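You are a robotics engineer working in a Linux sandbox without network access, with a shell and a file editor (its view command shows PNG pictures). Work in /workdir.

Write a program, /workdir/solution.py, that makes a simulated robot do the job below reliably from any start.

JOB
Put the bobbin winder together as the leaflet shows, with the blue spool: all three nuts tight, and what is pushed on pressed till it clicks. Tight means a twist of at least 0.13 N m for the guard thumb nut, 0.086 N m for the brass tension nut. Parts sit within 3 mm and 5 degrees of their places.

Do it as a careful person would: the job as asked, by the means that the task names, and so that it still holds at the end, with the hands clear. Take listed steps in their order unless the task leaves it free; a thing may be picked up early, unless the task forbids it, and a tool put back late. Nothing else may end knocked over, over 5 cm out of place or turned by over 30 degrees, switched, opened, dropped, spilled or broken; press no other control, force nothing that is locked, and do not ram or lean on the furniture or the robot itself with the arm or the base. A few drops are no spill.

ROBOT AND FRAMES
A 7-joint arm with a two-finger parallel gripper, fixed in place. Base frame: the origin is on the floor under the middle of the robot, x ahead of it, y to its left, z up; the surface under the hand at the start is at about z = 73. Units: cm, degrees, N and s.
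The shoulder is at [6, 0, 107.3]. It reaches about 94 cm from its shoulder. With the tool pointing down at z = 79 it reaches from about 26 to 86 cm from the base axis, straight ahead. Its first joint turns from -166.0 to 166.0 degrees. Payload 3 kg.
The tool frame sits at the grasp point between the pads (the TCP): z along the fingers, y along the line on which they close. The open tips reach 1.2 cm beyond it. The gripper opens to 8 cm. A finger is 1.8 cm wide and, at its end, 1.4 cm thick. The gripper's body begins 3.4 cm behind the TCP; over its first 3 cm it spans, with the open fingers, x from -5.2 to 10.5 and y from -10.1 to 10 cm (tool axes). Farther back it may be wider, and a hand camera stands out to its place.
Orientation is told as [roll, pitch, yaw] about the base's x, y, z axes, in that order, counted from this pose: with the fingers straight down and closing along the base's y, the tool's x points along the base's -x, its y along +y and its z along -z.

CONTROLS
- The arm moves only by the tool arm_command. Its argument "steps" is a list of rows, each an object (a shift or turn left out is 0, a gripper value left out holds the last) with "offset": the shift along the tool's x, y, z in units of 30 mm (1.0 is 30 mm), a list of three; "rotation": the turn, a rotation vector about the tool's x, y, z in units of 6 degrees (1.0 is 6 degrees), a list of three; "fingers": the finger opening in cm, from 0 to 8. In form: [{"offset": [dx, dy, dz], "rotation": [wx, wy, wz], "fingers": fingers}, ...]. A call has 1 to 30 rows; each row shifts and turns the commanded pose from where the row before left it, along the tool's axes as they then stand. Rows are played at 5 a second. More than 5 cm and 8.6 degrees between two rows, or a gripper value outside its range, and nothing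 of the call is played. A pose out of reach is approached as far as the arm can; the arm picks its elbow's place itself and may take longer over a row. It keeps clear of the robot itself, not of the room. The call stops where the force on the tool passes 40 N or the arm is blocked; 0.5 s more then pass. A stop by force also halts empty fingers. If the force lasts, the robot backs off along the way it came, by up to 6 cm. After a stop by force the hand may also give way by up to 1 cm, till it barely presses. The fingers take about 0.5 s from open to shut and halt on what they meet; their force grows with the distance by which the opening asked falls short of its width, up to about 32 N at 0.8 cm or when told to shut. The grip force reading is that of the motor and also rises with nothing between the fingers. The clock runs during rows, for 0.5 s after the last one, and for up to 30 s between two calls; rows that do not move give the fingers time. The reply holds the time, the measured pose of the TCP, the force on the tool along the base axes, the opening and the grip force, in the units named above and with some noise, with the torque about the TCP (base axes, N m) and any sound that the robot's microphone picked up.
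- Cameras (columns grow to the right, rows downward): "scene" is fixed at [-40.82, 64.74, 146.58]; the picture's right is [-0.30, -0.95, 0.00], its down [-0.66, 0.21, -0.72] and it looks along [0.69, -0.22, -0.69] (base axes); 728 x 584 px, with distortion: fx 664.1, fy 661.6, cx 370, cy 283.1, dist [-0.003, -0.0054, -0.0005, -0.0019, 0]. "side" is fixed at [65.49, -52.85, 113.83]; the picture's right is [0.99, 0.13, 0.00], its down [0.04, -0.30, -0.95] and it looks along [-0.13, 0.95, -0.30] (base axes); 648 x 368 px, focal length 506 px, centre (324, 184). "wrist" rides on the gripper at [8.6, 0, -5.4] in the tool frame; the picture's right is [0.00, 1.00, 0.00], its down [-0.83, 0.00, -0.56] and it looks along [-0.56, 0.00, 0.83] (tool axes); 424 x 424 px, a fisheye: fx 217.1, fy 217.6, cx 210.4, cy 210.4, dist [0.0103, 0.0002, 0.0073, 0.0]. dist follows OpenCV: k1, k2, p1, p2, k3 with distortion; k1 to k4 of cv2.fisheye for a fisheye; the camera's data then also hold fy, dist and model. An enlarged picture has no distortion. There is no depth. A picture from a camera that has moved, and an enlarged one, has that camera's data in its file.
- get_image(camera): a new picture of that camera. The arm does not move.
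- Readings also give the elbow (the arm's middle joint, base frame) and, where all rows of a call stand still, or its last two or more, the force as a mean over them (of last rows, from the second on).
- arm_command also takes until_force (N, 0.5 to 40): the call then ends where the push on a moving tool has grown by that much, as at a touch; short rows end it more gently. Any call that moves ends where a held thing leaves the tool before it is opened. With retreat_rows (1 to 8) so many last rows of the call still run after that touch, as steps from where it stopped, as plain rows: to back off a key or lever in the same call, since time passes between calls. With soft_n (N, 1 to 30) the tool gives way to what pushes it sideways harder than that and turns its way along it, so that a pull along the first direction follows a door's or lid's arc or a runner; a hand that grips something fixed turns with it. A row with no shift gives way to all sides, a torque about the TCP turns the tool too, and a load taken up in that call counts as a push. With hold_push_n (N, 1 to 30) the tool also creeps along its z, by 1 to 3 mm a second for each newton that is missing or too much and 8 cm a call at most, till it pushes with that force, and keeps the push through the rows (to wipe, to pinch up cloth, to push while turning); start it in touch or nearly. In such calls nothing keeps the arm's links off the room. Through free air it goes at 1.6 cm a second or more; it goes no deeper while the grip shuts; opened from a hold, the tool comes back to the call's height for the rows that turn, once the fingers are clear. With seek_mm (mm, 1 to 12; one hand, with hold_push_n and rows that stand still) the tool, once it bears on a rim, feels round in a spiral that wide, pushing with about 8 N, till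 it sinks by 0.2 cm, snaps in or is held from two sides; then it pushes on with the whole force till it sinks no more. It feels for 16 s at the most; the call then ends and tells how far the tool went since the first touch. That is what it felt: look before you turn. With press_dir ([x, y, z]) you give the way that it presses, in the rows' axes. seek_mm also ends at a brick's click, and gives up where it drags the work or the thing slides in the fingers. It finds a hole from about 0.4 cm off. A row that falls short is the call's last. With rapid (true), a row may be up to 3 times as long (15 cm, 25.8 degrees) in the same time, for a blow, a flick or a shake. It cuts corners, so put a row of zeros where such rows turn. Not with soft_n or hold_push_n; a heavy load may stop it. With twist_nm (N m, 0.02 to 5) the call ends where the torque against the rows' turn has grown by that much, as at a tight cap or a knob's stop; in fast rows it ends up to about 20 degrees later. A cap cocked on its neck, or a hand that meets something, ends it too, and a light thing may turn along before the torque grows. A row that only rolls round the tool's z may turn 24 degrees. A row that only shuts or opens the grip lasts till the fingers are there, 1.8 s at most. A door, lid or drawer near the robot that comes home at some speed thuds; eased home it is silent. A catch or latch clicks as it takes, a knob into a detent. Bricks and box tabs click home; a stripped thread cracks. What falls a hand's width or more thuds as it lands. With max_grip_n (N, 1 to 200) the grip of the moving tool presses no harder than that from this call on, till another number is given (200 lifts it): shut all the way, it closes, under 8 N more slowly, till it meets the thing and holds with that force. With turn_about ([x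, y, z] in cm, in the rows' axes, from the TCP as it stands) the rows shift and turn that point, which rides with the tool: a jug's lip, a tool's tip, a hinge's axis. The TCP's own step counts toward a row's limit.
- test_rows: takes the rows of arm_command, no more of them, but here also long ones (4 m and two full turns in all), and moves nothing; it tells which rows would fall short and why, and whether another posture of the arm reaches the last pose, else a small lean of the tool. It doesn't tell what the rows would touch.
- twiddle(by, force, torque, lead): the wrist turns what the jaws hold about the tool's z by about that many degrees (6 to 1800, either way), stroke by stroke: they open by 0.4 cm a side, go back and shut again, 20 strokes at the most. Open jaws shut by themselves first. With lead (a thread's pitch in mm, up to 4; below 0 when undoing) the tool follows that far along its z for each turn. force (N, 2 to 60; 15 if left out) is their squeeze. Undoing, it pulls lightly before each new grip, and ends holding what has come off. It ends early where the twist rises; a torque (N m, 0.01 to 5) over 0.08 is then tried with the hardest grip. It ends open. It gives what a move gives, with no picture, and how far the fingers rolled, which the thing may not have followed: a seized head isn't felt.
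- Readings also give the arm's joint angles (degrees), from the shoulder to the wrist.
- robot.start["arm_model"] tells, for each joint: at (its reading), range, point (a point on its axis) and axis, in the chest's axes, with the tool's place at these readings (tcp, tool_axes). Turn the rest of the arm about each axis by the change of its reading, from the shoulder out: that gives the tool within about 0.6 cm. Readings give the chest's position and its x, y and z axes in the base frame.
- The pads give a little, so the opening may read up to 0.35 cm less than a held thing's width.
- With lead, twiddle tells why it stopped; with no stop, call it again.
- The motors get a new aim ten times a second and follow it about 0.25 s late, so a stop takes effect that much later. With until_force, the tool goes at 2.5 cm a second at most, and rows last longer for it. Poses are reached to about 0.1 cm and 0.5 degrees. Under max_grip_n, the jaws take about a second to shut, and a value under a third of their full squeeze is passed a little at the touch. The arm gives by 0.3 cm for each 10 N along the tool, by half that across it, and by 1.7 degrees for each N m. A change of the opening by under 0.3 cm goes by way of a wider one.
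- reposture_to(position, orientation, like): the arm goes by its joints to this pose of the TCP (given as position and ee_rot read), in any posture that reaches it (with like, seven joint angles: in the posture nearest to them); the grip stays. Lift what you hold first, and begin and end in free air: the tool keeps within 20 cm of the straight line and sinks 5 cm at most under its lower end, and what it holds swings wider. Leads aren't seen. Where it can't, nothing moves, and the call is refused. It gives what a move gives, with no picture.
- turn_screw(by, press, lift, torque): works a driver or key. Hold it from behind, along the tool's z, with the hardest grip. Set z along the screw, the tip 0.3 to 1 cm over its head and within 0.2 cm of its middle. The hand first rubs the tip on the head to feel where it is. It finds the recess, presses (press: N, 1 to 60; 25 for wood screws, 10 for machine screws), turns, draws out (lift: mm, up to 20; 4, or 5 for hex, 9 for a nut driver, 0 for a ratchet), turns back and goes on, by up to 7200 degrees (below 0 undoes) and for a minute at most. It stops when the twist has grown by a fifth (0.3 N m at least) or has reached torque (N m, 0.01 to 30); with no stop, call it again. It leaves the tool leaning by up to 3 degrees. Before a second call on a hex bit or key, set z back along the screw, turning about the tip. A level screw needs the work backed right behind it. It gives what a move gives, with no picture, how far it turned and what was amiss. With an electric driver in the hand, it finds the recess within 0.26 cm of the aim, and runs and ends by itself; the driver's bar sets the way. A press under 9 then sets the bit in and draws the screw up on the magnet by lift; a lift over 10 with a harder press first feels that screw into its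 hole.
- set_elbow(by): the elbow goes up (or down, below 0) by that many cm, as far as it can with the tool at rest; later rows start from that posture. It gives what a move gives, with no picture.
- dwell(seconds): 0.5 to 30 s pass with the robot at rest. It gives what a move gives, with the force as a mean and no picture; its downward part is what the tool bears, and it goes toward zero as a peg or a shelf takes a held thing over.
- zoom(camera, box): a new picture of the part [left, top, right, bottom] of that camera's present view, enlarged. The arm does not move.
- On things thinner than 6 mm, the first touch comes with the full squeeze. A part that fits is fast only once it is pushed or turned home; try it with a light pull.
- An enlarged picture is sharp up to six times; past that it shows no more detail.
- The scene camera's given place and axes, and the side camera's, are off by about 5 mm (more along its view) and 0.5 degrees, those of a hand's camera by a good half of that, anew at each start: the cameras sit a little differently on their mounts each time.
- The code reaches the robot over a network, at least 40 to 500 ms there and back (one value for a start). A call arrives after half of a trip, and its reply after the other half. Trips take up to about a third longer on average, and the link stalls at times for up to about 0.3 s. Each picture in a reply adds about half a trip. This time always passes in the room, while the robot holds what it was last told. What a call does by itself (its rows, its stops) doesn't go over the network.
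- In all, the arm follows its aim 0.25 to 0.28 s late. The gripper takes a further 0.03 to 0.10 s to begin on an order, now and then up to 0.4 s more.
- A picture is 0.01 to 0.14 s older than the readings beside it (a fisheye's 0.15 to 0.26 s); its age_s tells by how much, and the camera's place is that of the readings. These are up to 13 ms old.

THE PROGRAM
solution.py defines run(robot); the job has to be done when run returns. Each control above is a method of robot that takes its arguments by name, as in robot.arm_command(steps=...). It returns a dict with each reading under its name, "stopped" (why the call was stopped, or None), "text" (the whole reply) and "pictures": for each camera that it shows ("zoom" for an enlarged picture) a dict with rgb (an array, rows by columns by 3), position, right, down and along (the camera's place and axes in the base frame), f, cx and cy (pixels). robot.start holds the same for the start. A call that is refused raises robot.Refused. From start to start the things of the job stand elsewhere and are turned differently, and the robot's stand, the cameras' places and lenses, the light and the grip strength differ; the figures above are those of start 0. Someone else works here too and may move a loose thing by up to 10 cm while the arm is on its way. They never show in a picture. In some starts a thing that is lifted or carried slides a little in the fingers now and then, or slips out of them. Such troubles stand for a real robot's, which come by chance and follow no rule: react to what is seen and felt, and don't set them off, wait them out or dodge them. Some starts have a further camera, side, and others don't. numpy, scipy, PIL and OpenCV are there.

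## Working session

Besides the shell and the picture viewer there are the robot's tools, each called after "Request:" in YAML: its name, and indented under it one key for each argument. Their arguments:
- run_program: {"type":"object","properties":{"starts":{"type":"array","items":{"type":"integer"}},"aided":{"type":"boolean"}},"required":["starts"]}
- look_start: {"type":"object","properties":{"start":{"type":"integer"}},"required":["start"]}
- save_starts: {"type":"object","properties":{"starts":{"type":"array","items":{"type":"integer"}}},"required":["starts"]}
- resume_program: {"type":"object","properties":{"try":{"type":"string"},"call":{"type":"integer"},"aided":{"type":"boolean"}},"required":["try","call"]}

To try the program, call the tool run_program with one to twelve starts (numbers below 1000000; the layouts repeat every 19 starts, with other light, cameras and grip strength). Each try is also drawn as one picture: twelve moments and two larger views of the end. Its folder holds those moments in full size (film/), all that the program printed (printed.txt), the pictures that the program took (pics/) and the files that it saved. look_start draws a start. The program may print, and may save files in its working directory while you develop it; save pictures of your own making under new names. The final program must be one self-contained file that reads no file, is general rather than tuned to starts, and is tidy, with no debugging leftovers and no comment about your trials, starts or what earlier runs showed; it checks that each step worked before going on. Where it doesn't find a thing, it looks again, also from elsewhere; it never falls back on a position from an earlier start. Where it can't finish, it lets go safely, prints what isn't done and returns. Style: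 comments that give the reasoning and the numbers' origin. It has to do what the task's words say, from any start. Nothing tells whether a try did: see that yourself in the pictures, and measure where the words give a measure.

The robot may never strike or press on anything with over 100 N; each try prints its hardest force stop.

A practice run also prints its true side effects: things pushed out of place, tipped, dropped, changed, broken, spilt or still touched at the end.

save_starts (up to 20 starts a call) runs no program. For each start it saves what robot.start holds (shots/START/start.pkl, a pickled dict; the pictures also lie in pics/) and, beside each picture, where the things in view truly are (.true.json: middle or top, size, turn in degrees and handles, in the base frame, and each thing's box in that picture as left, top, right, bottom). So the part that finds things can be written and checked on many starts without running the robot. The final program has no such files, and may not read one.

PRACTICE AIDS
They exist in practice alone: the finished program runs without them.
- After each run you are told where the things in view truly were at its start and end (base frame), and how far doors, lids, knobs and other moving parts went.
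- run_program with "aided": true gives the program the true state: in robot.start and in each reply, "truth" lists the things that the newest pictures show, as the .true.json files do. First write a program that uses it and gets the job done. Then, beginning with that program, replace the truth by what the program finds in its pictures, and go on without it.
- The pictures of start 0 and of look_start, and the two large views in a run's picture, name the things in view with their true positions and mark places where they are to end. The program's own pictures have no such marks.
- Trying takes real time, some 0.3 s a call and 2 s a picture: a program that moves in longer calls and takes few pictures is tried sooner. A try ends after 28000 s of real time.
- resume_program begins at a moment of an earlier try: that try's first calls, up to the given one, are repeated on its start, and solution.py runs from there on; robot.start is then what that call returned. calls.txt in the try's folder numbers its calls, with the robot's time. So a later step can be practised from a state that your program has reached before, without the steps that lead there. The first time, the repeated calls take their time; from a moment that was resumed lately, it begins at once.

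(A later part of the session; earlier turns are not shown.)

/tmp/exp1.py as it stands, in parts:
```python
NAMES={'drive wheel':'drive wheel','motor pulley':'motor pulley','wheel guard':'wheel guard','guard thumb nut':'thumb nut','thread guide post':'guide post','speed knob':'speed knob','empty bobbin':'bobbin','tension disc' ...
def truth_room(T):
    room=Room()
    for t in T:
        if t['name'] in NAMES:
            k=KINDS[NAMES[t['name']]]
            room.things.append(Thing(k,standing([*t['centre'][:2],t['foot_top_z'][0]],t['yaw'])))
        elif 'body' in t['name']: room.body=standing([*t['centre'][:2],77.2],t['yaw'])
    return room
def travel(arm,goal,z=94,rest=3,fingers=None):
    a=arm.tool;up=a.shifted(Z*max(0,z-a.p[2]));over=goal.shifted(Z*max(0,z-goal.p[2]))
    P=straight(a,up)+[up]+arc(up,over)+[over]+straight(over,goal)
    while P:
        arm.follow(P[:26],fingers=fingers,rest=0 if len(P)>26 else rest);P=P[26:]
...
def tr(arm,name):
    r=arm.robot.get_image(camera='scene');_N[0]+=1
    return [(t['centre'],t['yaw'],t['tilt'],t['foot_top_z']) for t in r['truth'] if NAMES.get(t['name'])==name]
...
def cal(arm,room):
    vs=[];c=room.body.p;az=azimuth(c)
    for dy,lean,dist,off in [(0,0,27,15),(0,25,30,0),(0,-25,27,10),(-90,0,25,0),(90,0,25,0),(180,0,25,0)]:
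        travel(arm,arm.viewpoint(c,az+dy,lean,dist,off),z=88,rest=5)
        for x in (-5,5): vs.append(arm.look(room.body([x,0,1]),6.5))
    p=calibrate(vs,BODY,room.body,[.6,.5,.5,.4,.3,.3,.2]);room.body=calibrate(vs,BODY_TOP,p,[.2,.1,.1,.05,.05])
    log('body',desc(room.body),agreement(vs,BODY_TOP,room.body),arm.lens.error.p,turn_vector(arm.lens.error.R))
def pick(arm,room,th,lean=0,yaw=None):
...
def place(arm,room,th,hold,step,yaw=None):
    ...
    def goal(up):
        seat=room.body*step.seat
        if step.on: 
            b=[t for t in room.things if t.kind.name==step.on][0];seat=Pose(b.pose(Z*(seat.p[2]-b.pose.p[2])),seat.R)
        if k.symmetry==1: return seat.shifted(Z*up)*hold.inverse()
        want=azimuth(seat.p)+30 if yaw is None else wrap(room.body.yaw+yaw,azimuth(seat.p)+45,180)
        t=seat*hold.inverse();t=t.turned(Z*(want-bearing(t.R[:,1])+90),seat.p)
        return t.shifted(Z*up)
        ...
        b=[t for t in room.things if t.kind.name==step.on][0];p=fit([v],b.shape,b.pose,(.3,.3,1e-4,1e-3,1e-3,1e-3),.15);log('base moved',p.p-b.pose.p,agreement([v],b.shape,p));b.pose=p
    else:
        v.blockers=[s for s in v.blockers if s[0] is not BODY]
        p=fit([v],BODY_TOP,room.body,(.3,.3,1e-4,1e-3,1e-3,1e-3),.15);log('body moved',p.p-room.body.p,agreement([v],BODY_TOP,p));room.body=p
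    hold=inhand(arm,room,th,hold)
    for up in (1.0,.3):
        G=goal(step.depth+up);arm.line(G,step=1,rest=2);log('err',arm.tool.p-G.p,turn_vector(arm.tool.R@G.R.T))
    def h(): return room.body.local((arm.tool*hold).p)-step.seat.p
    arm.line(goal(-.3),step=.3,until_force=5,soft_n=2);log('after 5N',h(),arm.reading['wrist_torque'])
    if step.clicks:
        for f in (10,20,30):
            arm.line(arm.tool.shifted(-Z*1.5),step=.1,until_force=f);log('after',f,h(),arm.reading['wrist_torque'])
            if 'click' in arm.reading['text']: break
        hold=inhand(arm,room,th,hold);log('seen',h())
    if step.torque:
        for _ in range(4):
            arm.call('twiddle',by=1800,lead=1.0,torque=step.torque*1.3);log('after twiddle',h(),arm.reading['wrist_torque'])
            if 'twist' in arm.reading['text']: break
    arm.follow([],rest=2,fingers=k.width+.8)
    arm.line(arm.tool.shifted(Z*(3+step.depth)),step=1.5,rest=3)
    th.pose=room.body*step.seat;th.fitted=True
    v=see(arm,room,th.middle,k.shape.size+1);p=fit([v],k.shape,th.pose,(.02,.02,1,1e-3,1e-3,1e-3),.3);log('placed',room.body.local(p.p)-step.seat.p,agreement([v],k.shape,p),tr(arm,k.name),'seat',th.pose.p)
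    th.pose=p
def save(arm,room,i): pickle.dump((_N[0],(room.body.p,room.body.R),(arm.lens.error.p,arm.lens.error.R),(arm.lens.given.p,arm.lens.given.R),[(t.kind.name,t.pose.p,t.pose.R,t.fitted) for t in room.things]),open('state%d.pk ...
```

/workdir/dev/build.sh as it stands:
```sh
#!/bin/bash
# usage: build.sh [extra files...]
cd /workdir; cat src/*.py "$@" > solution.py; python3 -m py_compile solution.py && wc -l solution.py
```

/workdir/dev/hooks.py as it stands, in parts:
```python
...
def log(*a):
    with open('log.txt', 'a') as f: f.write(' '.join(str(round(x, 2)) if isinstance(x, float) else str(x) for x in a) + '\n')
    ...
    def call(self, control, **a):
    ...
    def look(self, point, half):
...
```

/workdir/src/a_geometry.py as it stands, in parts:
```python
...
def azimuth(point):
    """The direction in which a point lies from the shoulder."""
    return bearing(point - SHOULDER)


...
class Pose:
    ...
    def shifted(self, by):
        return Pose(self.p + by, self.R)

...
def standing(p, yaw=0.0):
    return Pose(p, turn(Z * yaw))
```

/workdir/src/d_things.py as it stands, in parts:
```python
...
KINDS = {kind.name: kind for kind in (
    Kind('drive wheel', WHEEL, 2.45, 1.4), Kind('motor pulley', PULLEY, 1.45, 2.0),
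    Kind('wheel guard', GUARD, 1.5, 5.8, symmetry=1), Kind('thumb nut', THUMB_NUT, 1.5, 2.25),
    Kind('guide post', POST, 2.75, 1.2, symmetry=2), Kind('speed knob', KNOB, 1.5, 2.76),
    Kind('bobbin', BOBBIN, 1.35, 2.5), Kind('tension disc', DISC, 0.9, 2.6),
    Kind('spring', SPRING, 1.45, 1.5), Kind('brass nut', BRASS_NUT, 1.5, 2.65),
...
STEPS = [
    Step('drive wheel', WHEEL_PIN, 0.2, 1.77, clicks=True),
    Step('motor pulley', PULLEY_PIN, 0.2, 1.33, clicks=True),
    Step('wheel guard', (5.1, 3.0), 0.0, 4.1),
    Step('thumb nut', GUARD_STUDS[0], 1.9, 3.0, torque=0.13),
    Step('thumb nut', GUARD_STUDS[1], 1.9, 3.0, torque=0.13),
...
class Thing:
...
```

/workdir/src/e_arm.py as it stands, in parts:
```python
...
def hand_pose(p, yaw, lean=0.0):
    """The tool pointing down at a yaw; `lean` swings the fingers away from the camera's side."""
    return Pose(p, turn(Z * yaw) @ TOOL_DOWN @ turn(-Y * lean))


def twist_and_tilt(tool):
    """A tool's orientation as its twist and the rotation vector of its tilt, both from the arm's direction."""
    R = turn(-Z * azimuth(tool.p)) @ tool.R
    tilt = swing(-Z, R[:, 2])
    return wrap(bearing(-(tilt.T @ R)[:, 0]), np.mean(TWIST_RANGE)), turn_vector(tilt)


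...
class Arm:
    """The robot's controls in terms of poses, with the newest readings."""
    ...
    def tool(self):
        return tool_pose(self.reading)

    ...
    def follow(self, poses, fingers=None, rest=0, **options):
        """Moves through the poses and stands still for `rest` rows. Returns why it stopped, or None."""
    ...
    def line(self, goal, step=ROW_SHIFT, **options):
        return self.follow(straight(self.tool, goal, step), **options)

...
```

View /workdir/runs/009_start12/film.png

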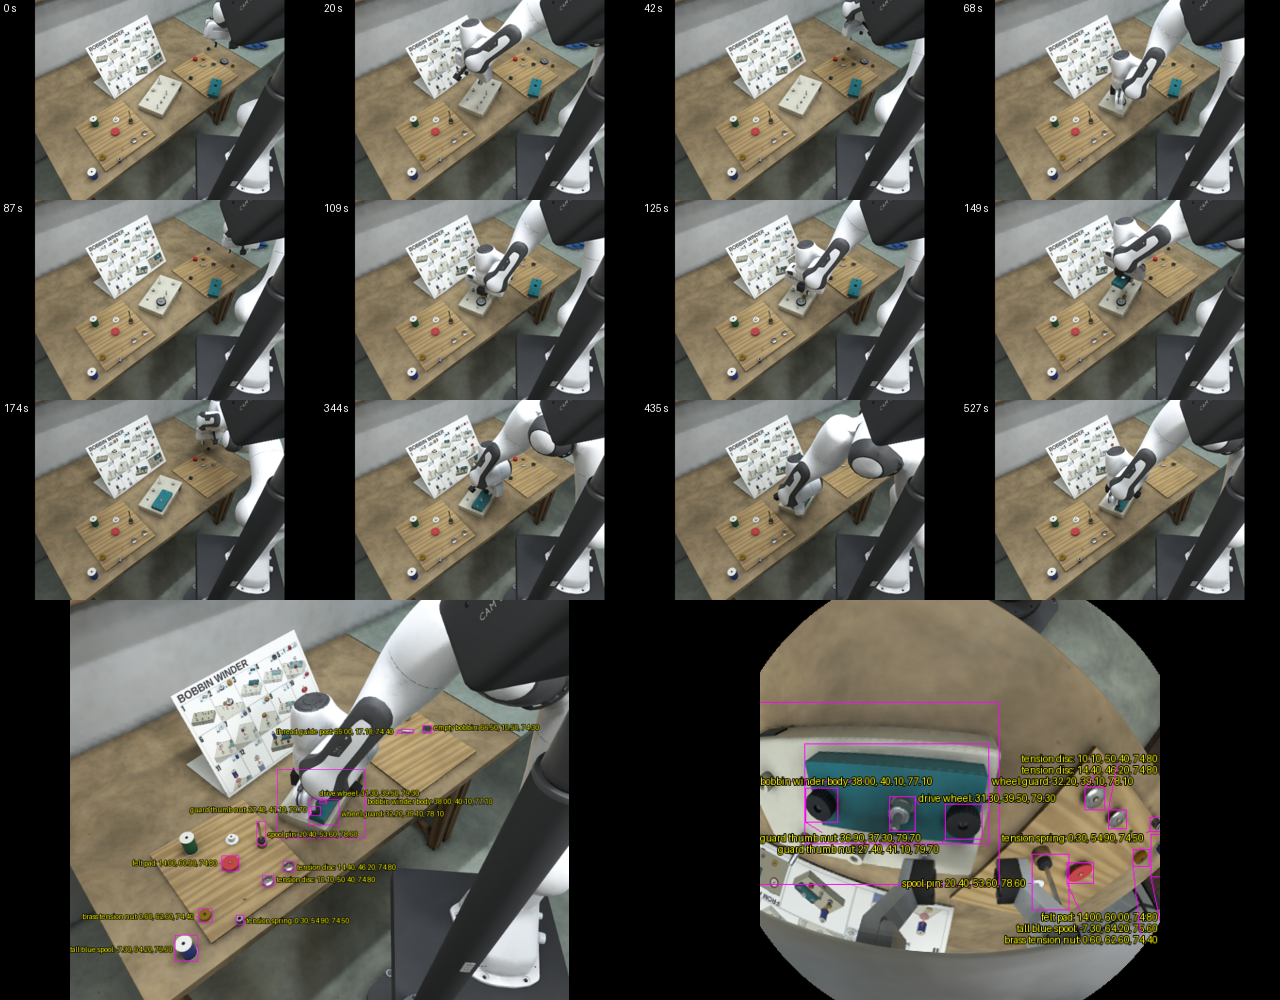

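```bash
cd /workdir && python3 - <<'E'
s=open('/tmp/exp1.py').read()
a=s.index("    arm.line(goal(-.3),step=.3,until_force=5,soft_n=2)");b=s.index("    arm.follow([],rest=2,fingers=k.width+.8)")
s=s[:a]+'''    arm.line(goal(-.3),step=.1 if step.depth<2 else .2,until_force=3,soft_n=2);log('after 3N',h(),arm.reading['wrist_torque'])
    if step.clicks:
        for f in (4,8,12,16,22):
            arm.follow([],rest=8,hold_push_n=f);log('after',f,h(),arm.reading['wrist_torque'])
            if 'heard' in arm.reading['text']: break
        for f in range(3):
            arm.line(arm.tool.shifted(Z*.15),rest=3);log('pull',h(),arm.reading['mean force'])
            if arm.reading['mean force'][2]<-2: break
        arm.follow([],rest=8,hold_push_n=8);log('again',h())
    if step.torque: screw(arm,room,th,step,goal,h)
'''+s[b:]
s+='''
def screw(arm,room,th,step,goal,h):
    k=th.kind;seat=room.body*step.seat;az=azimuth(seat.p);z=arm.tool.p[2]-.1
    def at(tw,z): return hand_pose([*seat.p[:2],z],az+tw)
    for n in range(12):
        arm.follow([],rest=1,fingers=k.width+.7)
        tw=twist_and_tilt(arm.tool)[0];c=int((190-tw)/23)+1
        rows=[{'rotation':[0,0,-(190-tw)/c/6]}]*c
        arm.call('arm_command',steps=rows)
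        arm.line(at(190,z),rest=1);log('centre',h(),arm.tool.p-at(190,z).p)
        arm.follow([],rest=1,fingers=0)
        rows=[{'rotation':[0,0,3.99]}]*12
        arm.call('arm_command',steps=rows,twist_nm=.05);log('stroke',n,h(),arm.reading['wrist_torque'],twist_and_tilt(arm.tool)[0])
        if arm.reading['stopped']: break
        z=max(z-.08,seat.p[2]+k.grip)
    for rep in range(2):
        arm.follow([],rest=1,fingers=k.width+.7)
        tw=twist_and_tilt(arm.tool)[0];c=int((150-tw)/23)+1
        if c>0: arm.call('arm_command',steps=[{'rotation':[0,0,-(150-tw)/c/6]}]*c)
        arm.line(at(150,seat.p[2]+k.grip),rest=1);arm.follow([],rest=3,fingers=0)
        for n in range(14):
            arm.call('arm_command',steps=[{'rotation':[0,0,.5 if n<8 else 1.5]},{},{},{}]);log('creep',round(twist_and_tilt(arm.tool)[0],1),arm.reading['wrist_torque'],arm.reading['mean force'],arm.reading['text'].count('heard'))
        if not STRIP[0]: break
STRIP=[0]
'''
open('/tmp/exp2.py','w').write(s)
E
cat > /tmp/run2.py <<'E'
def run(robot):
    arm=Arm(robot);T={};S=int(os.getcwd().split('start')[-1])
    import json,glob
    for f in glob.glob('/workdir/shots/%d/pics/*.true.json'%(S%19)):
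        for t in json.load(open(f))['things']: T[t['name'],tuple(t['centre'])]=t
    room=truth_room(T.values());cal(arm,room)
    if S%19==12: room.things.append(Thing(KINDS['spool cap'],standing([21.15,61.33,73.8])))
    for i in {3:[0,1,5,6,7],12:[8,9,10,11],31:[2,3],50:[12,13,14,15]}[S]:
        step=STEPS[i];save(arm,room,i);log('=====',i,step.kind.name)
        th=[t for t in room.things if t.kind is step.kind and not t.fitted][-1]
        hold=pick(arm,room,th,lean=-33 if i==13 else 0);place(arm,room,th,hold,step,yaw=0 if i==1 else 90 if i==5 else None)
    save(arm,room,16)
E
dev/build.sh dev/hooks.py /tmp/exp2.py /tmp/run2.py
```

```text
916 solution.py
```

Request:
run_program:
  starts: [3,12,31,50]
  aided: true

```text
start 3: the program crashed; ended at 75 s after 41 calls; force stops 1, the hardest at 40 N; side effects: winder wheel is still touched; picture: runs/010_start3/film.png
truly, at the start (base frame, cm): bobbin winder body middle [31.7, 49.7, 77.1], turned -134.0 degrees; drive wheel middle [63.5, 13.4, 75.7], turned -104.0 degrees; wheel guard middle [78.7, 35.3, 74.5], turned -118.0 degrees; tension disc middle [17.9, 56.8, 74.8], turned -45.0 degrees; tension disc middle [13.6, 61.0, 74.8], turned -45.0 degrees; tension spring middle [35.4, 71.4, 74.5], turned -76.0 degrees; felt pad middle [17.5, 70.6, 74.8], turned -45.0 degrees; tall blue spool middle [4.0, 84.1, 75.6], turned -53.0 degrees; motor pulley middle [51.6, 47.7, 73.6], turned -1.0 degrees; guard thumb nut middle [54.9, 43.7, 73.6], turned 138.0 degrees; guard thumb nut middle [54.6, 28.0, 74.4], turned -69.0 degrees; empty bobbin middle [37.5, 31.5, 73.5], turned 164.0 degrees; speed knob middle [51.3, 13.8, 73.9], turned -77.0 degrees; thread guide post middle [45.0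, 33.8, 75.4], turned -146.0 degrees; brass tension nut middle [7.0, 65.8, 74.4], turned -122.0 degrees; spool pin middle [23.9, 64.2, 78.6], turned -45.0 degrees
truly, at the end (base frame, cm): bobbin winder body middle [31.7, 49.7, 77.1], turned -134.0 degrees; drive wheel middle [29.7, 43.3, 79.4], turned -26.0 degrees; wheel guard middle [78.7, 35.3, 74.5], turned -118.0 degrees; tension disc middle [17.9, 56.8, 74.8], turned -45.0 degrees; tension disc middle [13.6, 61.0, 74.8], turned -45.0 degrees; tension spring middle [35.4, 71.4, 74.5], turned -76.0 degrees; felt pad middle [17.5, 70.6, 74.8], turned -45.0 degrees; tall blue spool middle [4.0, 84.1, 75.6], turned -53.0 degrees; motor pulley middle [51.6, 47.7, 73.6], turned -1.0 degrees; guard thumb nut middle [54.9, 43.7, 73.6], turned 138.0 degrees; guard thumb nut middle [54.6, 28.0, 74.4], turned -69.0 degrees; empty bobbin middle [37.5, 31.5, 73.5], turned 164.0 degrees; speed knob middle [51.3, 13.8, 73.9], turned -77.0 degrees; thread guide post middle [45.0, 33.8, 75.4], turned -146.0 degrees; brass tension nut middle [7.0, 65.8, 74.4], turned -122.0 degrees; spool pin middle [23.9, 64.2, 78.6], turned -45.0 degrees
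Traceback (most recent call last):
  File "solution.py", line 915, in run
    hold=pick(arm,room,th,lean=-33 if i==13 else 0);place(arm,room,th,hold,step,yaw=0 if i==1 else 90 if i==5 else None)
                                                    ~~~~~^^^^^^^^^^^^^^^^^^^^^^^^^^^^^^^^^^^^^^^^^^^^^^^^^^^^^^^^^^^^^^^
  File "solution.py", line 871, in place
    arm.line(arm.tool.shifted(Z*.15),rest=3);log('pull',h(),arm.reading['mean force'])
                                                            ~~~~~~~~~~~^^^^^^^^^^^^^^
KeyError: 'mean force'

start 12: the program ran to its end; ended at 271 s after 153 calls; force stops 0; side effects: none; picture: runs/010_start12/film.png
truly, at the start (base frame, cm): bobbin winder body middle [38.1, 40.2, 77.1], turned 158.0 degrees; drive wheel middle [71.0, 3.3, 74.9], turned -47.0 degrees; wheel guard middle [46.3, 11.1, 74.7], turned -14.0 degrees; tension disc middle [14.4, 46.2, 74.8], turned -45.0 degrees; tension disc middle [10.1, 50.4, 74.8], turned -45.0 degrees; tension spring middle [0.3, 54.9, 74.5], turned -50.0 degrees; felt pad middle [14.0, 60.0, 74.8], turned -45.0 degrees; tall blue spool middle [-7.3, 64.2, 75.6], turned -163.0 degrees; motor pulley middle [66.9, -1.4, 73.6], turned -14.0 degrees; guard thumb nut middle [83.0, 12.6, 73.6], turned -87.0 degrees; guard thumb nut middle [53.3, 24.5, 74.4], turned 99.0 degrees; empty bobbin middle [66.5, 10.5, 74.3], turned -99.0 degrees; speed knob middle [70.4, 21.6, 74.7], turned 18.0 degrees; thread guide post middle [65.2, 17.1, 74.4], turned -179.0 degrees; brass tension nut middle [0.6, 62.6, 74.4], turned 5.0 degrees; spool pin middle [20.4, 53.6, 78.6], turned -45.0 degrees
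truly, at the end (base frame, cm): bobbin winder body middle [38.0, 40.3, 77.1], turned 158.0 degrees; drive wheel middle [71.0, 3.3, 74.9], turned -47.0 degrees; wheel guard middle [46.3, 11.1, 74.7], turned -14.0 degrees; tension disc middle [45.2, 42.0, 78.6], turned -48.0 degrees; tension disc middle [45.1, 42.0, 78.2], turned -64.0 degrees; tension spring middle [45.1, 42.0, 79.5], turned -70.0 degrees; felt pad middle [14.0, 60.0, 74.8], turned -45.0 degrees; tall blue spool middle [-7.3, 64.2, 75.6], turned -163.0 degrees; motor pulley middle [66.9, -1.4, 73.6], turned -14.0 degrees; guard thumb nut middle [83.0, 12.6, 73.6], turned -87.0 degrees; guard thumb nut middle [53.3, 24.5, 74.4], turned 99.0 degrees; empty bobbin middle [66.5, 10.5, 74.3], turned -99.0 degrees; speed knob middle [70.4, 21.6, 74.7], turned 18.0 degrees; thread guide post middle [65.2, 17.1, 74.4], turned -179.0 degrees; brass tension nut middle [45.2, 42.0, 80.8], turned -46.0 degrees; spool pin middle [20.3, 53.6, 78.6], turned -45.0 degrees

start 31: the program ran to its end; ended at 211 s after 117 calls; force stops 0; side effects: none; picture: runs/010_start31/film.png
truly, at the start (base frame, cm): bobbin winder body middle [38.1, 40.2, 77.1], turned 158.0 degrees; drive wheel middle [71.0, 3.3, 74.9], turned -47.0 degrees; wheel guard middle [46.3, 11.1, 74.7], turned -14.0 degrees; tension disc middle [14.4, 46.2, 74.8], turned -45.0 degrees; tension disc middle [10.1, 50.4, 74.8], turned -45.0 degrees; tension spring middle [0.3, 54.9, 74.5], turned -50.0 degrees; felt pad middle [14.0, 60.0, 74.8], turned -45.0 degrees; tall blue spool middle [-7.3, 64.2, 75.6], turned -163.0 degrees; motor pulley middle [66.9, -1.4, 73.6], turned -14.0 degrees; guard thumb nut middle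 [83.0, 12.6, 73.6], turned -87.0 degrees; guard thumb nut middle [53.3, 24.5, 74.4], turned 99.0 degrees; empty bobbin middle [66.5, 10.5, 74.3], turned -99.0 degrees; speed knob middle [70.4, 21.6, 74.7], turned 18.0 degrees; thread guide post middle [65.2, 17.1, 74.4], turned -179.0 degrees; brass tension nut middle [0.6, 62.6, 74.4], turned 4.0 degrees; spool pin middle [20.4, 53.6, 78.6], turned -45.0 degrees
truly, at the end (base frame, cm): bobbin winder body middle [38.0, 40.2, 77.1], turned 158.0 degrees; drive wheel middle [71.0, 3.3, 74.9], turned -47.0 degrees; wheel guard middle [32.2, 39.2, 78.1], turned 158.0 degrees; tension disc middle [14.4, 46.2, 74.8], turned -45.0 degrees; tension disc middle [10.1, 50.4, 74.8], turned -45.0 degrees; tension spring middle [0.3, 54.9, 74.5], turned -50.0 degrees; felt pad middle [14.0, 60.0, 74.8], turned -45.0 degrees; tall blue spool middle [-7.3, 64.2, 75.6], turned -163.0 degrees; motor pulley middle [66.9, -1.4, 73.6], turned -14.0 degrees; guard thumb nut middle [83.0, 12.6, 73.6], turned -87.0 degrees; guard thumb nut middle [36.9, 37.4, 79.7], turned 103.0 degrees; empty bobbin middle [66.5, 10.5, 74.3], turned -99.0 degrees; speed knob middle [70.4, 21.6, 74.7], turned 18.0 degrees; thread guide post middle [65.0, 17.1, 74.4], turned -179.0 degrees; brass tension nut middle [0.6, 62.6, 74.4], turned 4.0 degrees; spool pin middle [20.4, 53.6, 78.6], turned -45.0 degrees

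start 50: the program ran to its end; ended at 171 s after 109 calls; force stops 0; side effects: none; picture: runs/010_start50/film.png
truly, at the start (base frame, cm): bobbin winder body middle [38.1, 40.2, 77.1], turned 158.0 degrees; drive wheel middle [71.0, 3.3, 74.9], turned -47.0 degrees; wheel guard middle [46.3, 11.1, 74.7], turned -14.0 degrees; tension disc middle [14.4, 46.2, 74.8], turned -45.0 degrees; tension disc middle [10.1, 50.4, 74.8], turned -45.0 degrees; tension spring middle [0.3, 54.9, 74.5], turned -50.0 degrees; felt pad middle [14.0, 60.0, 74.8], turned -45.0 degrees; tall blue spool middle [-7.3, 64.2, 75.6], turned -163.0 degrees; motor pulley middle [66.9, -1.4, 73.6], turned -14.0 degrees; guard thumb nut middle [83.0, 12.6, 73.6], turned -87.0 degrees; guard thumb nut middle [53.3, 24.5, 74.4], turned 99.0 degrees; empty bobbin middle [66.5, 10.5, 74.3], turned -99.0 degrees; speed knob middle [70.4, 21.6, 74.7], turned 18.0 degrees; thread guide post middle [65.2, 17.1, 74.4], turned -179.0 degrees; brass tension nut middle [0.6, 62.6, 74.4], turned 5.0 degrees; spool pin middle [20.4, 53.6, 78.6], turned -45.0 degrees
truly, at the end (base frame, cm): bobbin winder body middle [38.1, 40.2, 77.1], turned 158.0 degrees; drive wheel middle [71.0, 3.3, 74.9], turned -47.0 degrees; wheel guard middle [46.3, 11.1, 74.7], turned -14.0 degrees; tension disc middle [14.4, 46.2, 74.8], turned -45.0 degrees; tension disc middle [10.1, 50.4, 74.8], turned -45.0 degrees; tension spring middle [0.3, 54.9, 74.5], turned -50.0 degrees; felt pad middle [43.7, 24.7, 73.2], turned -54.0 degrees; tall blue spool middle [42.8, 27.2, 75.9], turned 169.0 degrees; motor pulley middle [66.9, -1.4, 73.6], turned -14.0 degrees; guard thumb nut middle [83.0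, 12.6, 73.6], turned -87.0 degrees; guard thumb nut middle [53.3, 24.5, 74.4], turned 99.0 degrees; empty bobbin middle [66.5, 10.5, 74.3], turned -99.0 degrees; speed knob middle [70.4, 21.6, 74.7], turned 18.0 degrees; thread guide post middle [65.2, 17.1, 74.4], turned -179.0 degrees; brass tension nut middle [0.6, 62.6, 74.4], turned 4.0 degrees; spool pin middle [44.9, 34.3, 81.9], turned -50.0 degrees
```

```bash
cd /workdir; cat > /tmp/f.sh <<'E'
grep -v ' look ' $1/log.txt | sed -e "s/the force on the tool changed by as much as was asked; the commanded pose now lies on the row's line, as far along as the tool got/FORCE/" -e "s/{'steps': /{/" | cut -c1-330 | awk -v pat="$2" '/^   #/ && $0 !~ pat {next} {print}'
E
sh /tmp/f.sh runs/010_start3 'until|hold|heard|stopped' | tail -22; echo; sh /tmp/f.sh runs/010_start50 'until_force.: 3|hold|heard|stopped' | grep -v '^err\|^free\|^upright'
```

```text
err [0.09 0.09 0.18]
err [0.08 0.08 0.15]
prior [ 0.11 -0.06  2.6 ] [-0.  0. -1.] free [ 0.14 -0.03  2.6 ] [-0. -0. -1.] (0.721498136223233, 252)
   zfix [ 0.14 -0.03  2.6 ] [-0. -0. -1.] (0.7206248988086128, 252)
body moved [0.03 0.01 0.  ] (0.6078179555224748, 130)
prior [ 0.14 -0.03  2.6 ] [-0. -0. -1.] free [ 0.11 -0.03  2.59] [-0.  0. -1.] (0.7004443320722931, 253)
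   zfix [ 0.11 -0.03  2.6 ] [-0.01  0.   -1.  ] (0.6981105669708658, 253)
err [ 0.15  0.03 -0.02] [ 0.   -0.03 -0.11]
err [-0.   -0.06  0.02] [ 0.   -0.03 -0.11]
   #35 t=63 mv {22, 'until_force': 3, 'soft_n': 2}  [29.66, 43.28, 80.06] [0.0, -0.3, 91.2] F [-0.1, 0.8, -0.4] gap 1.29 24.2 ["stopped in row 21: FORCE"]
after 3N [ 0.05  0.06 -0.02] [-0.01, -0.02, 0.0]
   #36 t=66 mv {8, 'hold_push_n': 4}  [29.66, 43.29, 80.06] [0.0, -0.3, 91.2] F [-1.1, -0.8, 3.0] gap 1.29 24.1 ['mean force: [-0.16, -0.74, 3.41]']
after 4 [ 0.05  0.06 -0.02] [-0.02, 0.02, 0.02]
   #37 t=68 mv {8, 'hold_push_n': 8}  [29.66, 43.3, 80.05] [0.0, -0.3, 91.2] F [-1.0, -2.0, 7.8] gap 1.29 24.3 ['mean force: [-1.22, -2.01, 7.27]']
after 8 [ 0.04  0.05 -0.03] [-0.08, 0.06, -0.04]
   #38 t=70 mv {8, 'hold_push_n': 12}  [29.67, 43.36, 80.02] [0.0, -0.4, 91.2] F [-1.8, -3.3, 9.6] gap 1.29 23.9 ['mean force: [-1.79, -3.28, 11.17]']
after 12 [-0.01  0.01 -0.06] [-0.03, 0.02, 0.01]
   #39 t=72 mv {8, 'hold_push_n': 16}  [29.67, 43.36, 80.01] [-0.1, -0.5, 91.2] F [-1.7, -1.7, 15.3] gap 1.29 23.3 ['mean force: [-1.15, -2.44, 15.01]']
after 16 [-0.02  0.01 -0.07] [-0.02, 0.04, -0.01]
   #40 t=74 mv {8, 'hold_push_n': 22}  [29.68, 43.37, 80.01] [-0.1, -0.5, 91.2] F [-1.8, -4.2, 22.8] gap 1.29 23.6 ['mean force: [-2.13, -4.49, 21.17]']
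after 22 [-0.03  0.01 -0.07] [-0.02, 0.08, 0.01]
   #41 t=75 mv {4}  [29.67, 43.38, 80.01] [-0.1, -0.5, 91.2] F [-1.2, -1.0, 1.0] gap 1.29 24.1 ['stops so far: 1, the hardest at 40 N', 'stopped in row 2: the force on the tool passed its limit at 40 N (the readings are from after the stop); the commanded pose is now the measured one']

body [38.1  40.19 77.23] tilt 0.0 yaw 158.1 (0.7851283190128545, 6638) [ 0.12  0.05 -0.25] [-0.22 -0.05 -0.42]
===== 12 spool pin
prior [ 0.03 -0.09  6.48] [ 0. -0. -1.] free [-0.05  0.03  6.71] [-0.06 -0.03 -1.  ] (0.5625024598709636, 160)
   zfix [-0.03  0.03  6.48] [ 0.01 -0.03 -1.  ] (0.5371792368929614, 157)
body moved [0.   0.06 0.  ] (0.7868556158562924, 138)
prior [-0.03  0.03  6.48] [ 0.01 -0.03 -1.  ] free [-0.07  0.07  6.31] [ 0.07 -0.02 -1.  ] (0.5668942724153528, 155)
   zfix [-0.12  0.07  6.48] [ 0.03 -0.03 -1.  ] (0.5760873470124416, 155)
   #34 t=57 mv {18, 'until_force': 3, 'soft_n': 2}  [44.74, 34.49, 84.68] [-1.4, 1.8, 71.4] F [1.2, 0.4, -1.2] gap 0.51 22.7 ["stopped in row 9: FORCE"]
after 3N [ 0.1  -0.05  0.87] [0.03, -0.02, 0.02]
   #35 t=60 mv {8, 'hold_push_n': 4}  [44.77, 34.5, 84.48] [-1.4, 1.9, 71.4] F [-1.2, -0.7, 3.1] gap 0.51 22.6 ['mean force: [-0.63, -0.61, 3.32]']
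after 4 [ 0.07 -0.06  0.67] [-0.01, -0.01, 0.05]
   #36 t=62 mv {8, 'hold_push_n': 8}  [44.83, 34.52, 84.36] [-1.4, 1.9, 71.4] F [-1.3, 0.2, 6.6] gap 0.51 22.7 ['mean force: [-1.09, -1.02, 6.31]']
after 8 [ 0.02 -0.1   0.55] [-0.06, 0.07, 0.01]
   #37 t=64 mv {8, 'hold_push_n': 12}  [44.84, 34.53, 84.19] [-1.4, 1.7, 71.4] F [-2.2, -0.6, 11.4] gap 0.51 22.7 ['mean force: [-1.37, -0.5, 10.9]']
after 12 [ 0.02 -0.14  0.38] [-0.04, 0.1, -0.01]
   #38 t=66 mv {8, 'hold_push_n': 16}  [44.86, 34.49, 83.83] [-1.4, 1.6, 71.4] F [-1.0, -1.7, 15.1] gap 0.51 23.1 ['mean force: [-1.41, -0.87, 13.57]', 'heard: snap']
after 16 [-0.01 -0.12  0.02] [-0.01, 0.12, -0.02]
pull [-0.01 -0.15  0.01] [-1.69, -2.21, 13.99]
pull [ 0.01 -0.15  0.01] [-0.88, -0.81, 12.01]
pull [ 0.06 -0.17  0.03] [-0.17, -1.21, 7.36]
   #42 t=73 mv {8, 'hold_push_n': 8}  [44.81, 34.58, 83.84] [-1.4, 1.7, 71.4] F [-0.6, -2.1, 7.4] gap 0.51 23.3 ['mean force: [-0.42, -1.2, 7.63]']
again [ 0.07 -0.17  0.03]
placed [ 0.04 -0.    0.01] (0.5615782904914683, 171) [([44.9, 34.4, 81.9], -49.0, 2, [77.3, 86.6])] seat [44.87 34.3  77.34]
===== 13 felt pad
prior [-0.5  -0.01  0.81] [ 0.54  0.   -0.84] free [-0.48  0.01  0.78] [ 0.54  0.01 -0.84] (0.8405191516514424, 125)
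   zfix [-0.51  0.01  0.8 ] [ 0.55  0.01 -0.83] (0.8170129914664449, 125)
base moved [ 0.03 -0.02  0.  ] (0.8070935703426774, 63)
prior [-0.51  0.01  0.8 ] [ 0.55  0.01 -0.83] free [-0.49  0.02  0.75] [ 0.54  0.01 -0.84] (0.878016914008736, 125)
   zfix [-0.52  0.02  0.77] [ 0.55  0.01 -0.84] (0.8480237410126907, 125)
   #61 t=100 mv {30, 'until_force': 3, 'soft_n': 2}  [44.87, 34.17, 87.46] [0.6, 33.2, 71.7] F [-0.8, -0.1, -0.5] gap 3.85 23.1 ["stopped in row 4: FORCE"]
after 3N [-0.02  0.11  6.99] [-0.01, 0.0, 0.0]
placed [ 0.   -0.    0.29] (0.12125770312755713, 132) [([43.7, 24.7, 73.2], -54.0, 0, [73.0, 73.4])] seat [44.87 34.3  79.54]
===== 14 blue spool
prior [-0.07  0.02  3.67] [ 0.01 -0.   -1.  ] free [-0.08 -0.    3.63] [ 0.    0.01 -1.  ] (0.7701406224232981, 284)
   zfix [-0.12 -0.    3.65] [ 0.    0.01 -1.  ] (0.7796598566064163, 284)
base moved [-0.03  0.1   0.  ] (0.48672562899702226, 86)
prior [-0.12 -0.    3.65] [ 0.    0.01 -1.  ] free [-0.09  0.02  3.61] [ 0.    0.01 -1.  ] (0.7752758155184518, 284)
   zfix [-0.11  0.02  3.62] [ 0.    0.01 -1.  ] (0.7597020826339766, 284)
   #80 t=129 mv {30, 'until_force': 3, 'soft_n': 2}  [44.84, 34.29, 90.17] [0.4, 0.6, 71.8] F [-0.4, -0.9, -0.2] gap 3.33 22.9 ["stopped in row 3: FORCE"]
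after 3N [ 0.07 -0.05  6.61] [0.01, 0.04, -0.01]
placed [-0.01  0.    0.02] (0.08440834729861553, 164) [([42.8, 27.2, 75.9], 169.0, 167, [72.9, 79.0])] seat [44.87 34.3  79.94]
===== 15 spool cap
prior [-0.04  0.12  1.7 ] [-0.  0. -1.] free [-0.08  0.01  1.63] [-0.  0. -1.] (0.8953427838302394, 109)
   zfix [-0.11  0.01  1.7 ] [-0.02  0.   -1.  ] (0.6872815261431053, 111)
base moved [ 0.01 -0.05 -0.  ] (0.5173229428033125, 36)
prior [-0.11  0.01  1.7 ] [-0.02  0.   -1.  ] free [-0.09 -0.    1.65] [-0.  0. -1.] (0.879025274974846, 109)
   zfix [-0.11 -0.    1.67] [-0.  0. -1.] (0.8314384791134063, 109)
   #99 t=156 mv {21, 'until_force': 3, 'soft_n': 2}  [44.75, 34.24, 88.15] [0.5, 0.1, 71.8] F [0.0, 0.1, -1.0] gap 1.46 23.1 ["stopped in row 7: FORCE"]
after 3N [ 0.1  -0.    1.34] [-0.03, 0.0, 0.04]
   #100 t=158 mv {8, 'hold_push_n': 4}  [44.81, 34.25, 86.96] [0.4, 0.1, 71.8] F [0.0, 0.3, 1.5] gap 1.46 22.7 ['mean force: [-0.11, -0.02, 0.06]']
after 4 [ 0.05 -0.04  0.15] [0.0, -0.01, -0.03]
   #101 t=160 mv {8, 'hold_push_n': 8}  [44.84, 34.23, 86.82] [0.3, 0.1, 71.8] F [0.6, -0.5, 3.9] gap 1.45 23.2 ['mean force: [0.04, -0.74, 6.6]', 'heard: snap']
after 8 [ 0.01 -0.03  0.01] [-0.02, -0.15, 0.01]
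pull [ 0.05 -0.01  0.01] [1.32, -0.31, 2.41]
pull [0.1  0.03 0.01] [2.0, -0.56, -0.01]
   #104 t=165 mv {4}  [44.75, 34.21, 87.02] [0.2, 0.0, 71.8] F [0.2, -0.3, 0.3] gap 1.46 23.1 ['mean force: [0.35, 0.19, -0.13]', 'heard: pop']
pull [0.09 0.02 0.21] [0.35, 0.19, -0.13]
   #105 t=167 mv {8, 'hold_push_n': 8}  [44.86, 34.33, 86.82] [0.0, -0.2, 71.8] F [-0.2, -0.5, 7.9] gap 1.46 23.5 ['mean force: [0.03, -0.58, 6.75]', 'heard: snap']
again [ 0.02 -0.14  0.01]
placed [ 0.02 -0.04  0.04] (0.8436306614368853, 171) [] seat [44.87 34.3  85.14]
```

```bash
cd /workdir && sh /tmp/f.sh runs/010_start12 'until_force.: 3|hold|heard|stopped|f=0.00XX' | grep -v '^err\|^free\|^upright'; echo;  sh /tmp/f.sh runs/010_start31 'heard|stopped' | tail -42
```

```text
body [38.04 40.22 77.29] tilt 0.0 yaw 158.2 (0.8125050602756831, 6352) [-0.22  0.    0.41] [ 0.07 -0.51  0.47]
===== 8 tension disc
prior [ 0.09 -0.02  0.83] [-0.01 -0.   -1.  ] free [0.08 0.05 0.81] [-0.01 -0.04 -1.  ] (0.9371891664172196, 88)
   zfix [0.05 0.05 0.82] [-0.   -0.04 -1.  ] (0.9266674596894336, 88)
body moved [-0.01 -0.02 -0.  ] (0.7370869960448274, 157)
prior [0.05 0.05 0.82] [-0.   -0.04 -1.  ] free [0.1  0.04 0.78] [-0.01 -0.04 -1.  ] (0.8616905492447061, 87)
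   zfix [0.05 0.04 0.82] [-0.01 -0.04 -1.  ] (0.8199747927261982, 87)
   #34 t=63 mv {20, 'until_force': 3, 'soft_n': 2}  [45.15, 41.83, 82.03] [-2.3, -0.4, 77.1] F [0.2, 0.6, -0.2] gap 2.52 21.2 ["stopped in row 4: FORCE"]
after 3N [-0.    0.08  3.14] [0.03, -0.03, -0.01]
placed [ 0.02 -0.02  0.01] (0.896339929211363, 94) [([14.3, 46.2, 74.8], -45.0, 0, [74.6, 75.0]), ([45.2, 41.9, 78.2], -63.0, 0, [78.0, 78.4])] seat [45.16 41.87 78.07]
===== 9 tension disc
prior [-0.21  0.09  1.06] [ 0. -0. -1.] free [-0.18  0.02  1.01] [-0.    0.03 -1.  ] (0.9080321602647752, 85)
   zfix [-0.25  0.02  1.06] [ 0.    0.04 -1.  ] (0.8739802343829206, 85)
body moved [ 0.  0. -0.] (0.7519060581038975, 81)
prior [-0.25  0.02  1.06] [ 0.    0.04 -1.  ] free [-0.19  0.03  1.02] [-0.    0.03 -1.  ] (0.8293468985834893, 85)
   zfix [-0.24  0.03  1.05] [ 0.    0.03 -1.  ] (0.8075730226340473, 85)
   #53 t=94 mv {17, 'until_force': 3, 'soft_n': 2}  [45.21, 41.67, 79.54] [1.7, 0.2, 76.8] F [-0.8, 0.0, 0.0] gap 2.46 21.0 ["stopped in row 17: FORCE"]
after 3N [-0.02 -0.06  0.02] [0.02, -0.01, 0.03]
placed [-0.05 -0.01  0.01] (0.849655473241618, 94) [([45.3, 41.9, 78.6], -48.0, 0, [78.4, 78.8]), ([45.2, 41.9, 78.2], -64.0, 0, [78.0, 78.4])] seat [45.16 41.87 78.47]
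===== 10 spring
prior [ 0.03 -0.09  1.3 ] [ 0.  0. -1.] free [-0.2   0.08  1.43] [ 0.06 -0.03 -1.  ] (0.5525713737325927, 62)
   zfix [ 0.03 -0.01  1.3 ] [ 0.03  0.01 -1.  ] (0.3414509184102534, 63)
body moved [-0.    0.03  0.  ] (0.7344208305368858, 74)
prior [ 0.03 -0.01  1.3 ] [ 0.03  0.01 -1.  ] free [-0.19  0.05  1.43] [ 0.02 -0.01 -1.  ] (0.7192134159633059, 64)
   zfix [0.04 0.04 1.3 ] [ 0. -0. -1.] (0.8134976614351852, 63)
   #72 t=127 mv {16, 'until_force': 3, 'soft_n': 2}  [45.14, 41.95, 80.23] [-0.2, 0.5, 77.0] F [0.1, -0.6, 1.2] gap 1.42 20.3 ["stopped in row 16: FORCE"]
after 3N [0.06 0.01 0.06] [0.02, -0.03, 0.02]
placed [0.04 0.01 0.07] (0.7335055037496386, 75) [([45.2, 42.0, 79.5], -70.0, 0, [78.8, 80.2])] seat [45.16 41.9  78.87]
===== 11 brass nut
prior [-0.11  0.04  1.59] [-0.  0. -1.] free [-0.12  0.04  1.59] [-0.  0. -1.] (0.9245439353052028, 94)
   zfix [-0.12  0.04  1.59] [-0.  0. -1.] (0.9241685860378511, 94)
body moved [-0.01 -0.01 -0.  ] (0.6727467186620938, 47)
prior [-0.12  0.04  1.59] [-0.  0. -1.] free [-0.13  0.05  1.6 ] [-0.  0. -1.] (0.92737242295092, 94)
   zfix [-0.12  0.05  1.6 ] [-0.  0. -1.] (0.9260855261345904, 94)
   #91 t=158 mv {17, 'until_force': 3, 'soft_n': 2}  [45.2, 41.68, 82.76] [0.1, -0.1, 76.7] F [-0.7, 0.6, -1.0] gap 2.54 21.2 ["stopped in row 7: FORCE"]
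after 3N [-0.05  0.06  0.9 ] [0.0, 0.0, 0.01]
centre [0.08 0.06 0.76] [-0.07  0.1  -0.04]
stroke 0 [-0.1  -0.07  0.67] [0.04, 0.04, -0.04] -98.08
centre [-0.05  0.12  0.76] [ 0.03 -0.    0.04]
stroke 1 [-0.15 -0.02  0.7 ] [-0.01, -0.01, -0.02] -98.32
centre [-0.05  0.17  0.57] [-0.   -0.05 -0.07]
stroke 2 [-0.14 -0.05  0.49] [-0.02, 0.02, 0.01] -98.14
centre [-0.04  0.07  0.5 ] [ 0.03  0.05 -0.06]
stroke 3 [-0.18 -0.02  0.43] [-0.01, -0.01, 0.03] -98.1
centre [0.09 0.25 0.53] [-0.15 -0.06  0.05]
stroke 4 [-0.18 -0.01  0.46] [-0.1, -0.02, 0.0] -98.09
centre [0.02 0.14 0.43] [-0.03  0.01  0.03]
stroke 5 [-0.17 -0.02  0.4 ] [0.1, -0.11, -0.01] -97.69
centre [0.08 0.07 0.27] [-0.07  0.1  -0.05]
stroke 6 [-0.17 -0.02  0.18] [0.02, -0.04, -0.05] -97.81
centre [0.03 0.05 0.28] [-0.02  0.09  0.04]
   #131 t=238 mv {12, 'twist_nm': 0.05}  [45.17, 41.92, 82.12] [-0.2, -0.1, 101.4] F [-0.8, 0.1, 1.4] gap 2.32 20.3 ['stopped in row 8: the torque grew by the amount asked; the commanded pose is now the measured one']
stroke 7 [ 0.1  -0.11  0.26] [0.07, 0.01, -0.05] 54.46
creep 146.2 [0.02, -0.02, 0.0] [2.07, 0.67, 1.4] 0
creep 143.5 [0.01, -0.01, 0.01] [0.71, -0.44, 2.64] 0
creep 140.6 [-0.02, -0.01, 0.05] [0.66, -0.68, 3.04] 0
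creep 137.5 [-0.07, 0.01, 0.04] [-1.76, -0.78, 3.71] 0
creep 134.5 [-0.07, -0.03, 0.06] [-0.78, 2.77, 3.3] 0
creep 131.5 [-0.04, -0.04, 0.02] [-1.69, 2.66, 0.32] 0
creep 128.6 [0.1, 0.0, 0.13] [0.43, 3.16, 0.24] 0
creep 125.7 [0.0, 0.01, 0.09] [-0.28, 1.19, 0.48] 0
creep 116.7 [-0.15, 0.09, 0.14] [0.64, 2.05, 2.62] 0
creep 107.8 [0.14, -0.11, 0.24] [0.27, 0.13, 0.58] 0
creep 98.6 [0.02, -0.03, 0.2] [1.72, 3.82, 0.14] 0
creep 89.8 [0.05, -0.02, 0.18] [1.26, 2.47, 1.35] 0
creep 80.4 [0.08, -0.06, 0.06] [0.47, 0.54, 0.6] 0
creep 71.4 [-0.1, 0.06, -0.09] [0.15, -0.47, 0.01] 0
placed [ 0.04 -0.04  0.01] (0.8690913352782421, 114) [([45.2, 42.0, 80.8], -46.0, 0, [80.2, 81.5])] seat [45.15 41.88 80.27]

err [ 0.09 -0.04  0.04]
prior [0.05 0.09 1.54] [ 0.01 -0.   -1.  ] free [-0.04 -0.    1.48] [ 0.01  0.   -1.  ] (0.9634220174293071, 71)
   zfix [-0.14 -0.    1.53] [ 0.02 -0.   -1.  ] (0.794424790458238, 71)
body moved [-0.02  0.01 -0.  ] (0.760579575554883, 43)
prior [-0.14 -0.    1.53] [ 0.02 -0.   -1.  ] free [-0.01  0.01  1.54] [ 0.01  0.   -1.  ] (0.9423473988204113, 71)
   zfix [0.   0.01 1.54] [ 0.01  0.   -1.  ] (0.9408540451326927, 71)
err [-0.02  0.09  0.03] [0.11 0.17 0.18]
err [ 0.02 -0.05 -0.02] [ 0.03 -0.33  0.18]
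   #55 t=98 mv {17, 'until_force': 3, 'soft_n': 2}  [36.95, 37.45, 81.25] [0.1, 0.5, 80.1] F [0.0, 0.0, 0.8] gap 1.96 41.3 ["stopped in row 10: FORCE"]
after 3N [0.02 0.02 0.56] [-0.01, 0.0, -0.04]
centre [ 0.07 -0.04  0.45] [-0.05  0.06 -0.01]
stroke 0 [ 0.06 -0.    0.37] [-0.01, -0.01, 0.01] -97.68
centre [-0.05  0.02  0.3 ] [ 0.03 -0.05 -0.08]
stroke 1 [0.01 0.04 0.23] [-0.01, -0.03, -0.01] -97.51
centre [-0.1   0.04  0.26] [ 0.06 -0.08 -0.04]
stroke 2 [-0.02  0.06  0.16] [0.02, -0.01, -0.05] -97.58
centre [-0.01 -0.02  0.18] [ 0.    0.02 -0.04]
stroke 3 [0.02 0.04 0.1 ] [0.03, -0.03, -0.04] -97.83
centre [-0.01  0.03  0.09] [-0.01 -0.03 -0.05]
stroke 4 [-0.01  0.04  0.01] [0.17, -0.1, 0.0] -98.0
centre [0.02 0.07 0.02] [-0.06 -0.05 -0.04]
stroke 5 [-0.04  0.06 -0.08] [0.01, -0.08, 0.01] -97.56
centre [-0.02  0.   -0.01] [ 0.01 -0.01  0.01]
stroke 6 [ 0.02  0.02 -0.1 ] [0.03, 0.0, 0.0] -98.03
centre [ 0.    0.01 -0.05] [-0.01  0.   -0.01]
   #95 t=181 mv {12, 'twist_nm': 0.05}  [36.95, 37.45, 80.6] [0.4, 0.3, 78.4] F [-0.1, -2.1, 0.7] gap 1.97 41.1 ['stopped in row 9: the torque grew by the amount asked; the commanded pose is now the measured one']
stroke 7 [ 0.03  0.02 -0.09] [0.04, 0.1, -0.05] 27.97
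creep 146.8 [0.13, 0.07, 0.02] [0.19, -0.03, 0.38] 0
creep 143.8 [0.19, 0.0, 0.03] [0.2, 0.1, 0.06] 0
creep 141.0 [-0.28, 0.06, 0.06] [0.39, -0.2, 0.07] 0
creep 138.0 [-0.22, -0.02, 0.05] [0.0, 0.07, 0.1] 0
creep 134.9 [0.3, 0.05, 0.12] [0.0, 0.11, 0.08] 0
creep 132.1 [0.19, 0.03, 0.03] [-0.25, -0.33, 0.3] 0
creep 128.9 [0.03, 0.05, 0.14] [-0.34, -0.98, 0.54] 0
creep 126.1 [0.24, 0.04, 0.16] [-0.71, -3.75, 0.92] 0
creep 117.1 [-0.3, 0.13, 0.21] [-1.13, -4.57, 0.94] 0
creep 108.0 [0.24, -0.08, 0.18] [1.18, -1.71, 0.19] 0
creep 99.0 [0.06, -0.15, 0.04] [0.81, -0.15, 0.26] 0
creep 89.6 [0.14, -0.08, 0.01] [0.03, 0.14, 0.42] 0
creep 81.1 [-0.11, 0.05, 0.23] [-0.78, -3.41, 1.31] 0
creep 72.4 [-0.15, 0.27, 0.35] [-0.93, -4.11, 0.89] 0
placed [ 0.03  0.04 -0.02] (0.856761137509078, 102) [([83.0, 12.6, 73.6], -87.0, 0, [73.0, 74.3]), ([36.9, 37.4, 79.7], 103.0, 0, [79.1, 80.4])] seat [36.96 37.45 79.15]
```

```bash
cd /workdir && python3 - <<'E'
s=open('/tmp/exp2.py').read()
a=s.index("    if step.clicks:\n");b=s.index("    arm.follow([],rest=2,fingers=k.width+.8)")
s=s[:a]+'''    if step.clicks:
        for f in ((4,7,10,13,16,20) if k.name!='drive wheel' else (5,)):
            arm.follow([],rest=8,hold_push_n=f);log('after',f,h(),arm.reading['wrist_torque'])
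            if 'heard' in arm.reading['text']: break
        if k.name=='drive wheel':
            for f in range(5):
                arm.call('arm_command',steps=[{'offset':[0,0,-.04]},{},{},{}]);log('pull',h(),arm.reading.get('mean force'))
            arm.follow([],rest=8,hold_push_n=5);log('again',h())
    if step.torque:
        arm.follow([],rest=8,hold_push_n=4)
        screw(arm,room,th,step,goal,h)
'''+s[b:]
a=s.index("    for rep in range(2):");b=s.index("STRIP=[0]")
s=s[:a]+'''    log('yaw',tr(arm,k.name))
    for T in (.05,.09,.13,.16,.19,.22,.26,.3,.36,.45):
        arm.follow([],rest=1,fingers=k.width+.7)
        tw=twist_and_tilt(arm.tool)[0];c=int(abs(100-tw)/23)+1
        arm.call('arm_command',steps=[{'rotation':[0,0,-(100-tw)/c/6]}]*c)
        arm.line(at(100,seat.p[2]+k.grip),rest=1)
        r=arm.call('twiddle',by=120,torque=T,lead=1.0);t=arm.look(seat.p,4)
        log('yaw',T,[(t['yaw'],t['foot_top_z']) for t in r.get('truth',[]) if NAMES.get(t['name'])==k.name],tr(arm,k.name))
'''+s[b:]
s+='''
def servo(arm,c):
    az=azimuth(c)
    for dy,dp in ((20,(0,0,0)),(110,(6,-8,0)),(-40,(-10,5,0))):
        G=hand_pose(c+dp+Z*14,az+dy);travel(arm,G,rest=4);ref=arm.tool;e=[]
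        def mv(d,rest=1,n=1,**k):
            arm.call('arm_command',steps=[{'offset':(G.R.T@np.array(d,float)/3/n).tolist()}]*n+[{}]*rest,**k)
        cum=np.zeros(3)
        def seq(name,moves,**k):
            nonlocal cum
            out=[]
            for d in moves:
                mv(d,**k);cum=cum+d;out.append(arm.tool.p-ref.p-cum)
            log('S',name,' '.join('(%d %d %d)'%tuple(np.round(o*100)) for o in out))
        seq('still',[(0,0,0)]*2)
        seq('down1',[(0,0,-1)]*2)
        seq('down.2',[(0,0,-.2)]*7)
        seq('x.05+down',[(.05,0,-.2)]*3+[(-.05,0,-.2)]*3)
        seq('y.05+down',[(0,.05,-.2)]*3+[(0,-.05,-.2)]*3)
        seq('x.04',[(.04,0,0)]*4+[(-.04,0,0)]*4)
        seq('until',[(0,0,-.3)]*4,until_force=5,n=3,rest=0)
        seq('soft',[(0,0,-.3)]*4,until_force=5,soft_n=2,n=3,rest=0)
        seq('updown',[(0,0,.5),(0,0,-.5)]*2)
'''
open('/tmp/exp3.py','w').write(s)
s=open('/tmp/run2.py').read()
s=s.replace("room=truth_room(T.values());","room=truth_room(T.values())\n    if S==50: return servo(arm,room.body.p)\n    ").replace("12:[8,9,10,11]","12:[8,9,10,11]")
open('/tmp/run3.py','w').write(s)
E
dev/build.sh dev/hooks.py /tmp/exp3.py /tmp/run3.py
```

```text
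943 solution.py
```

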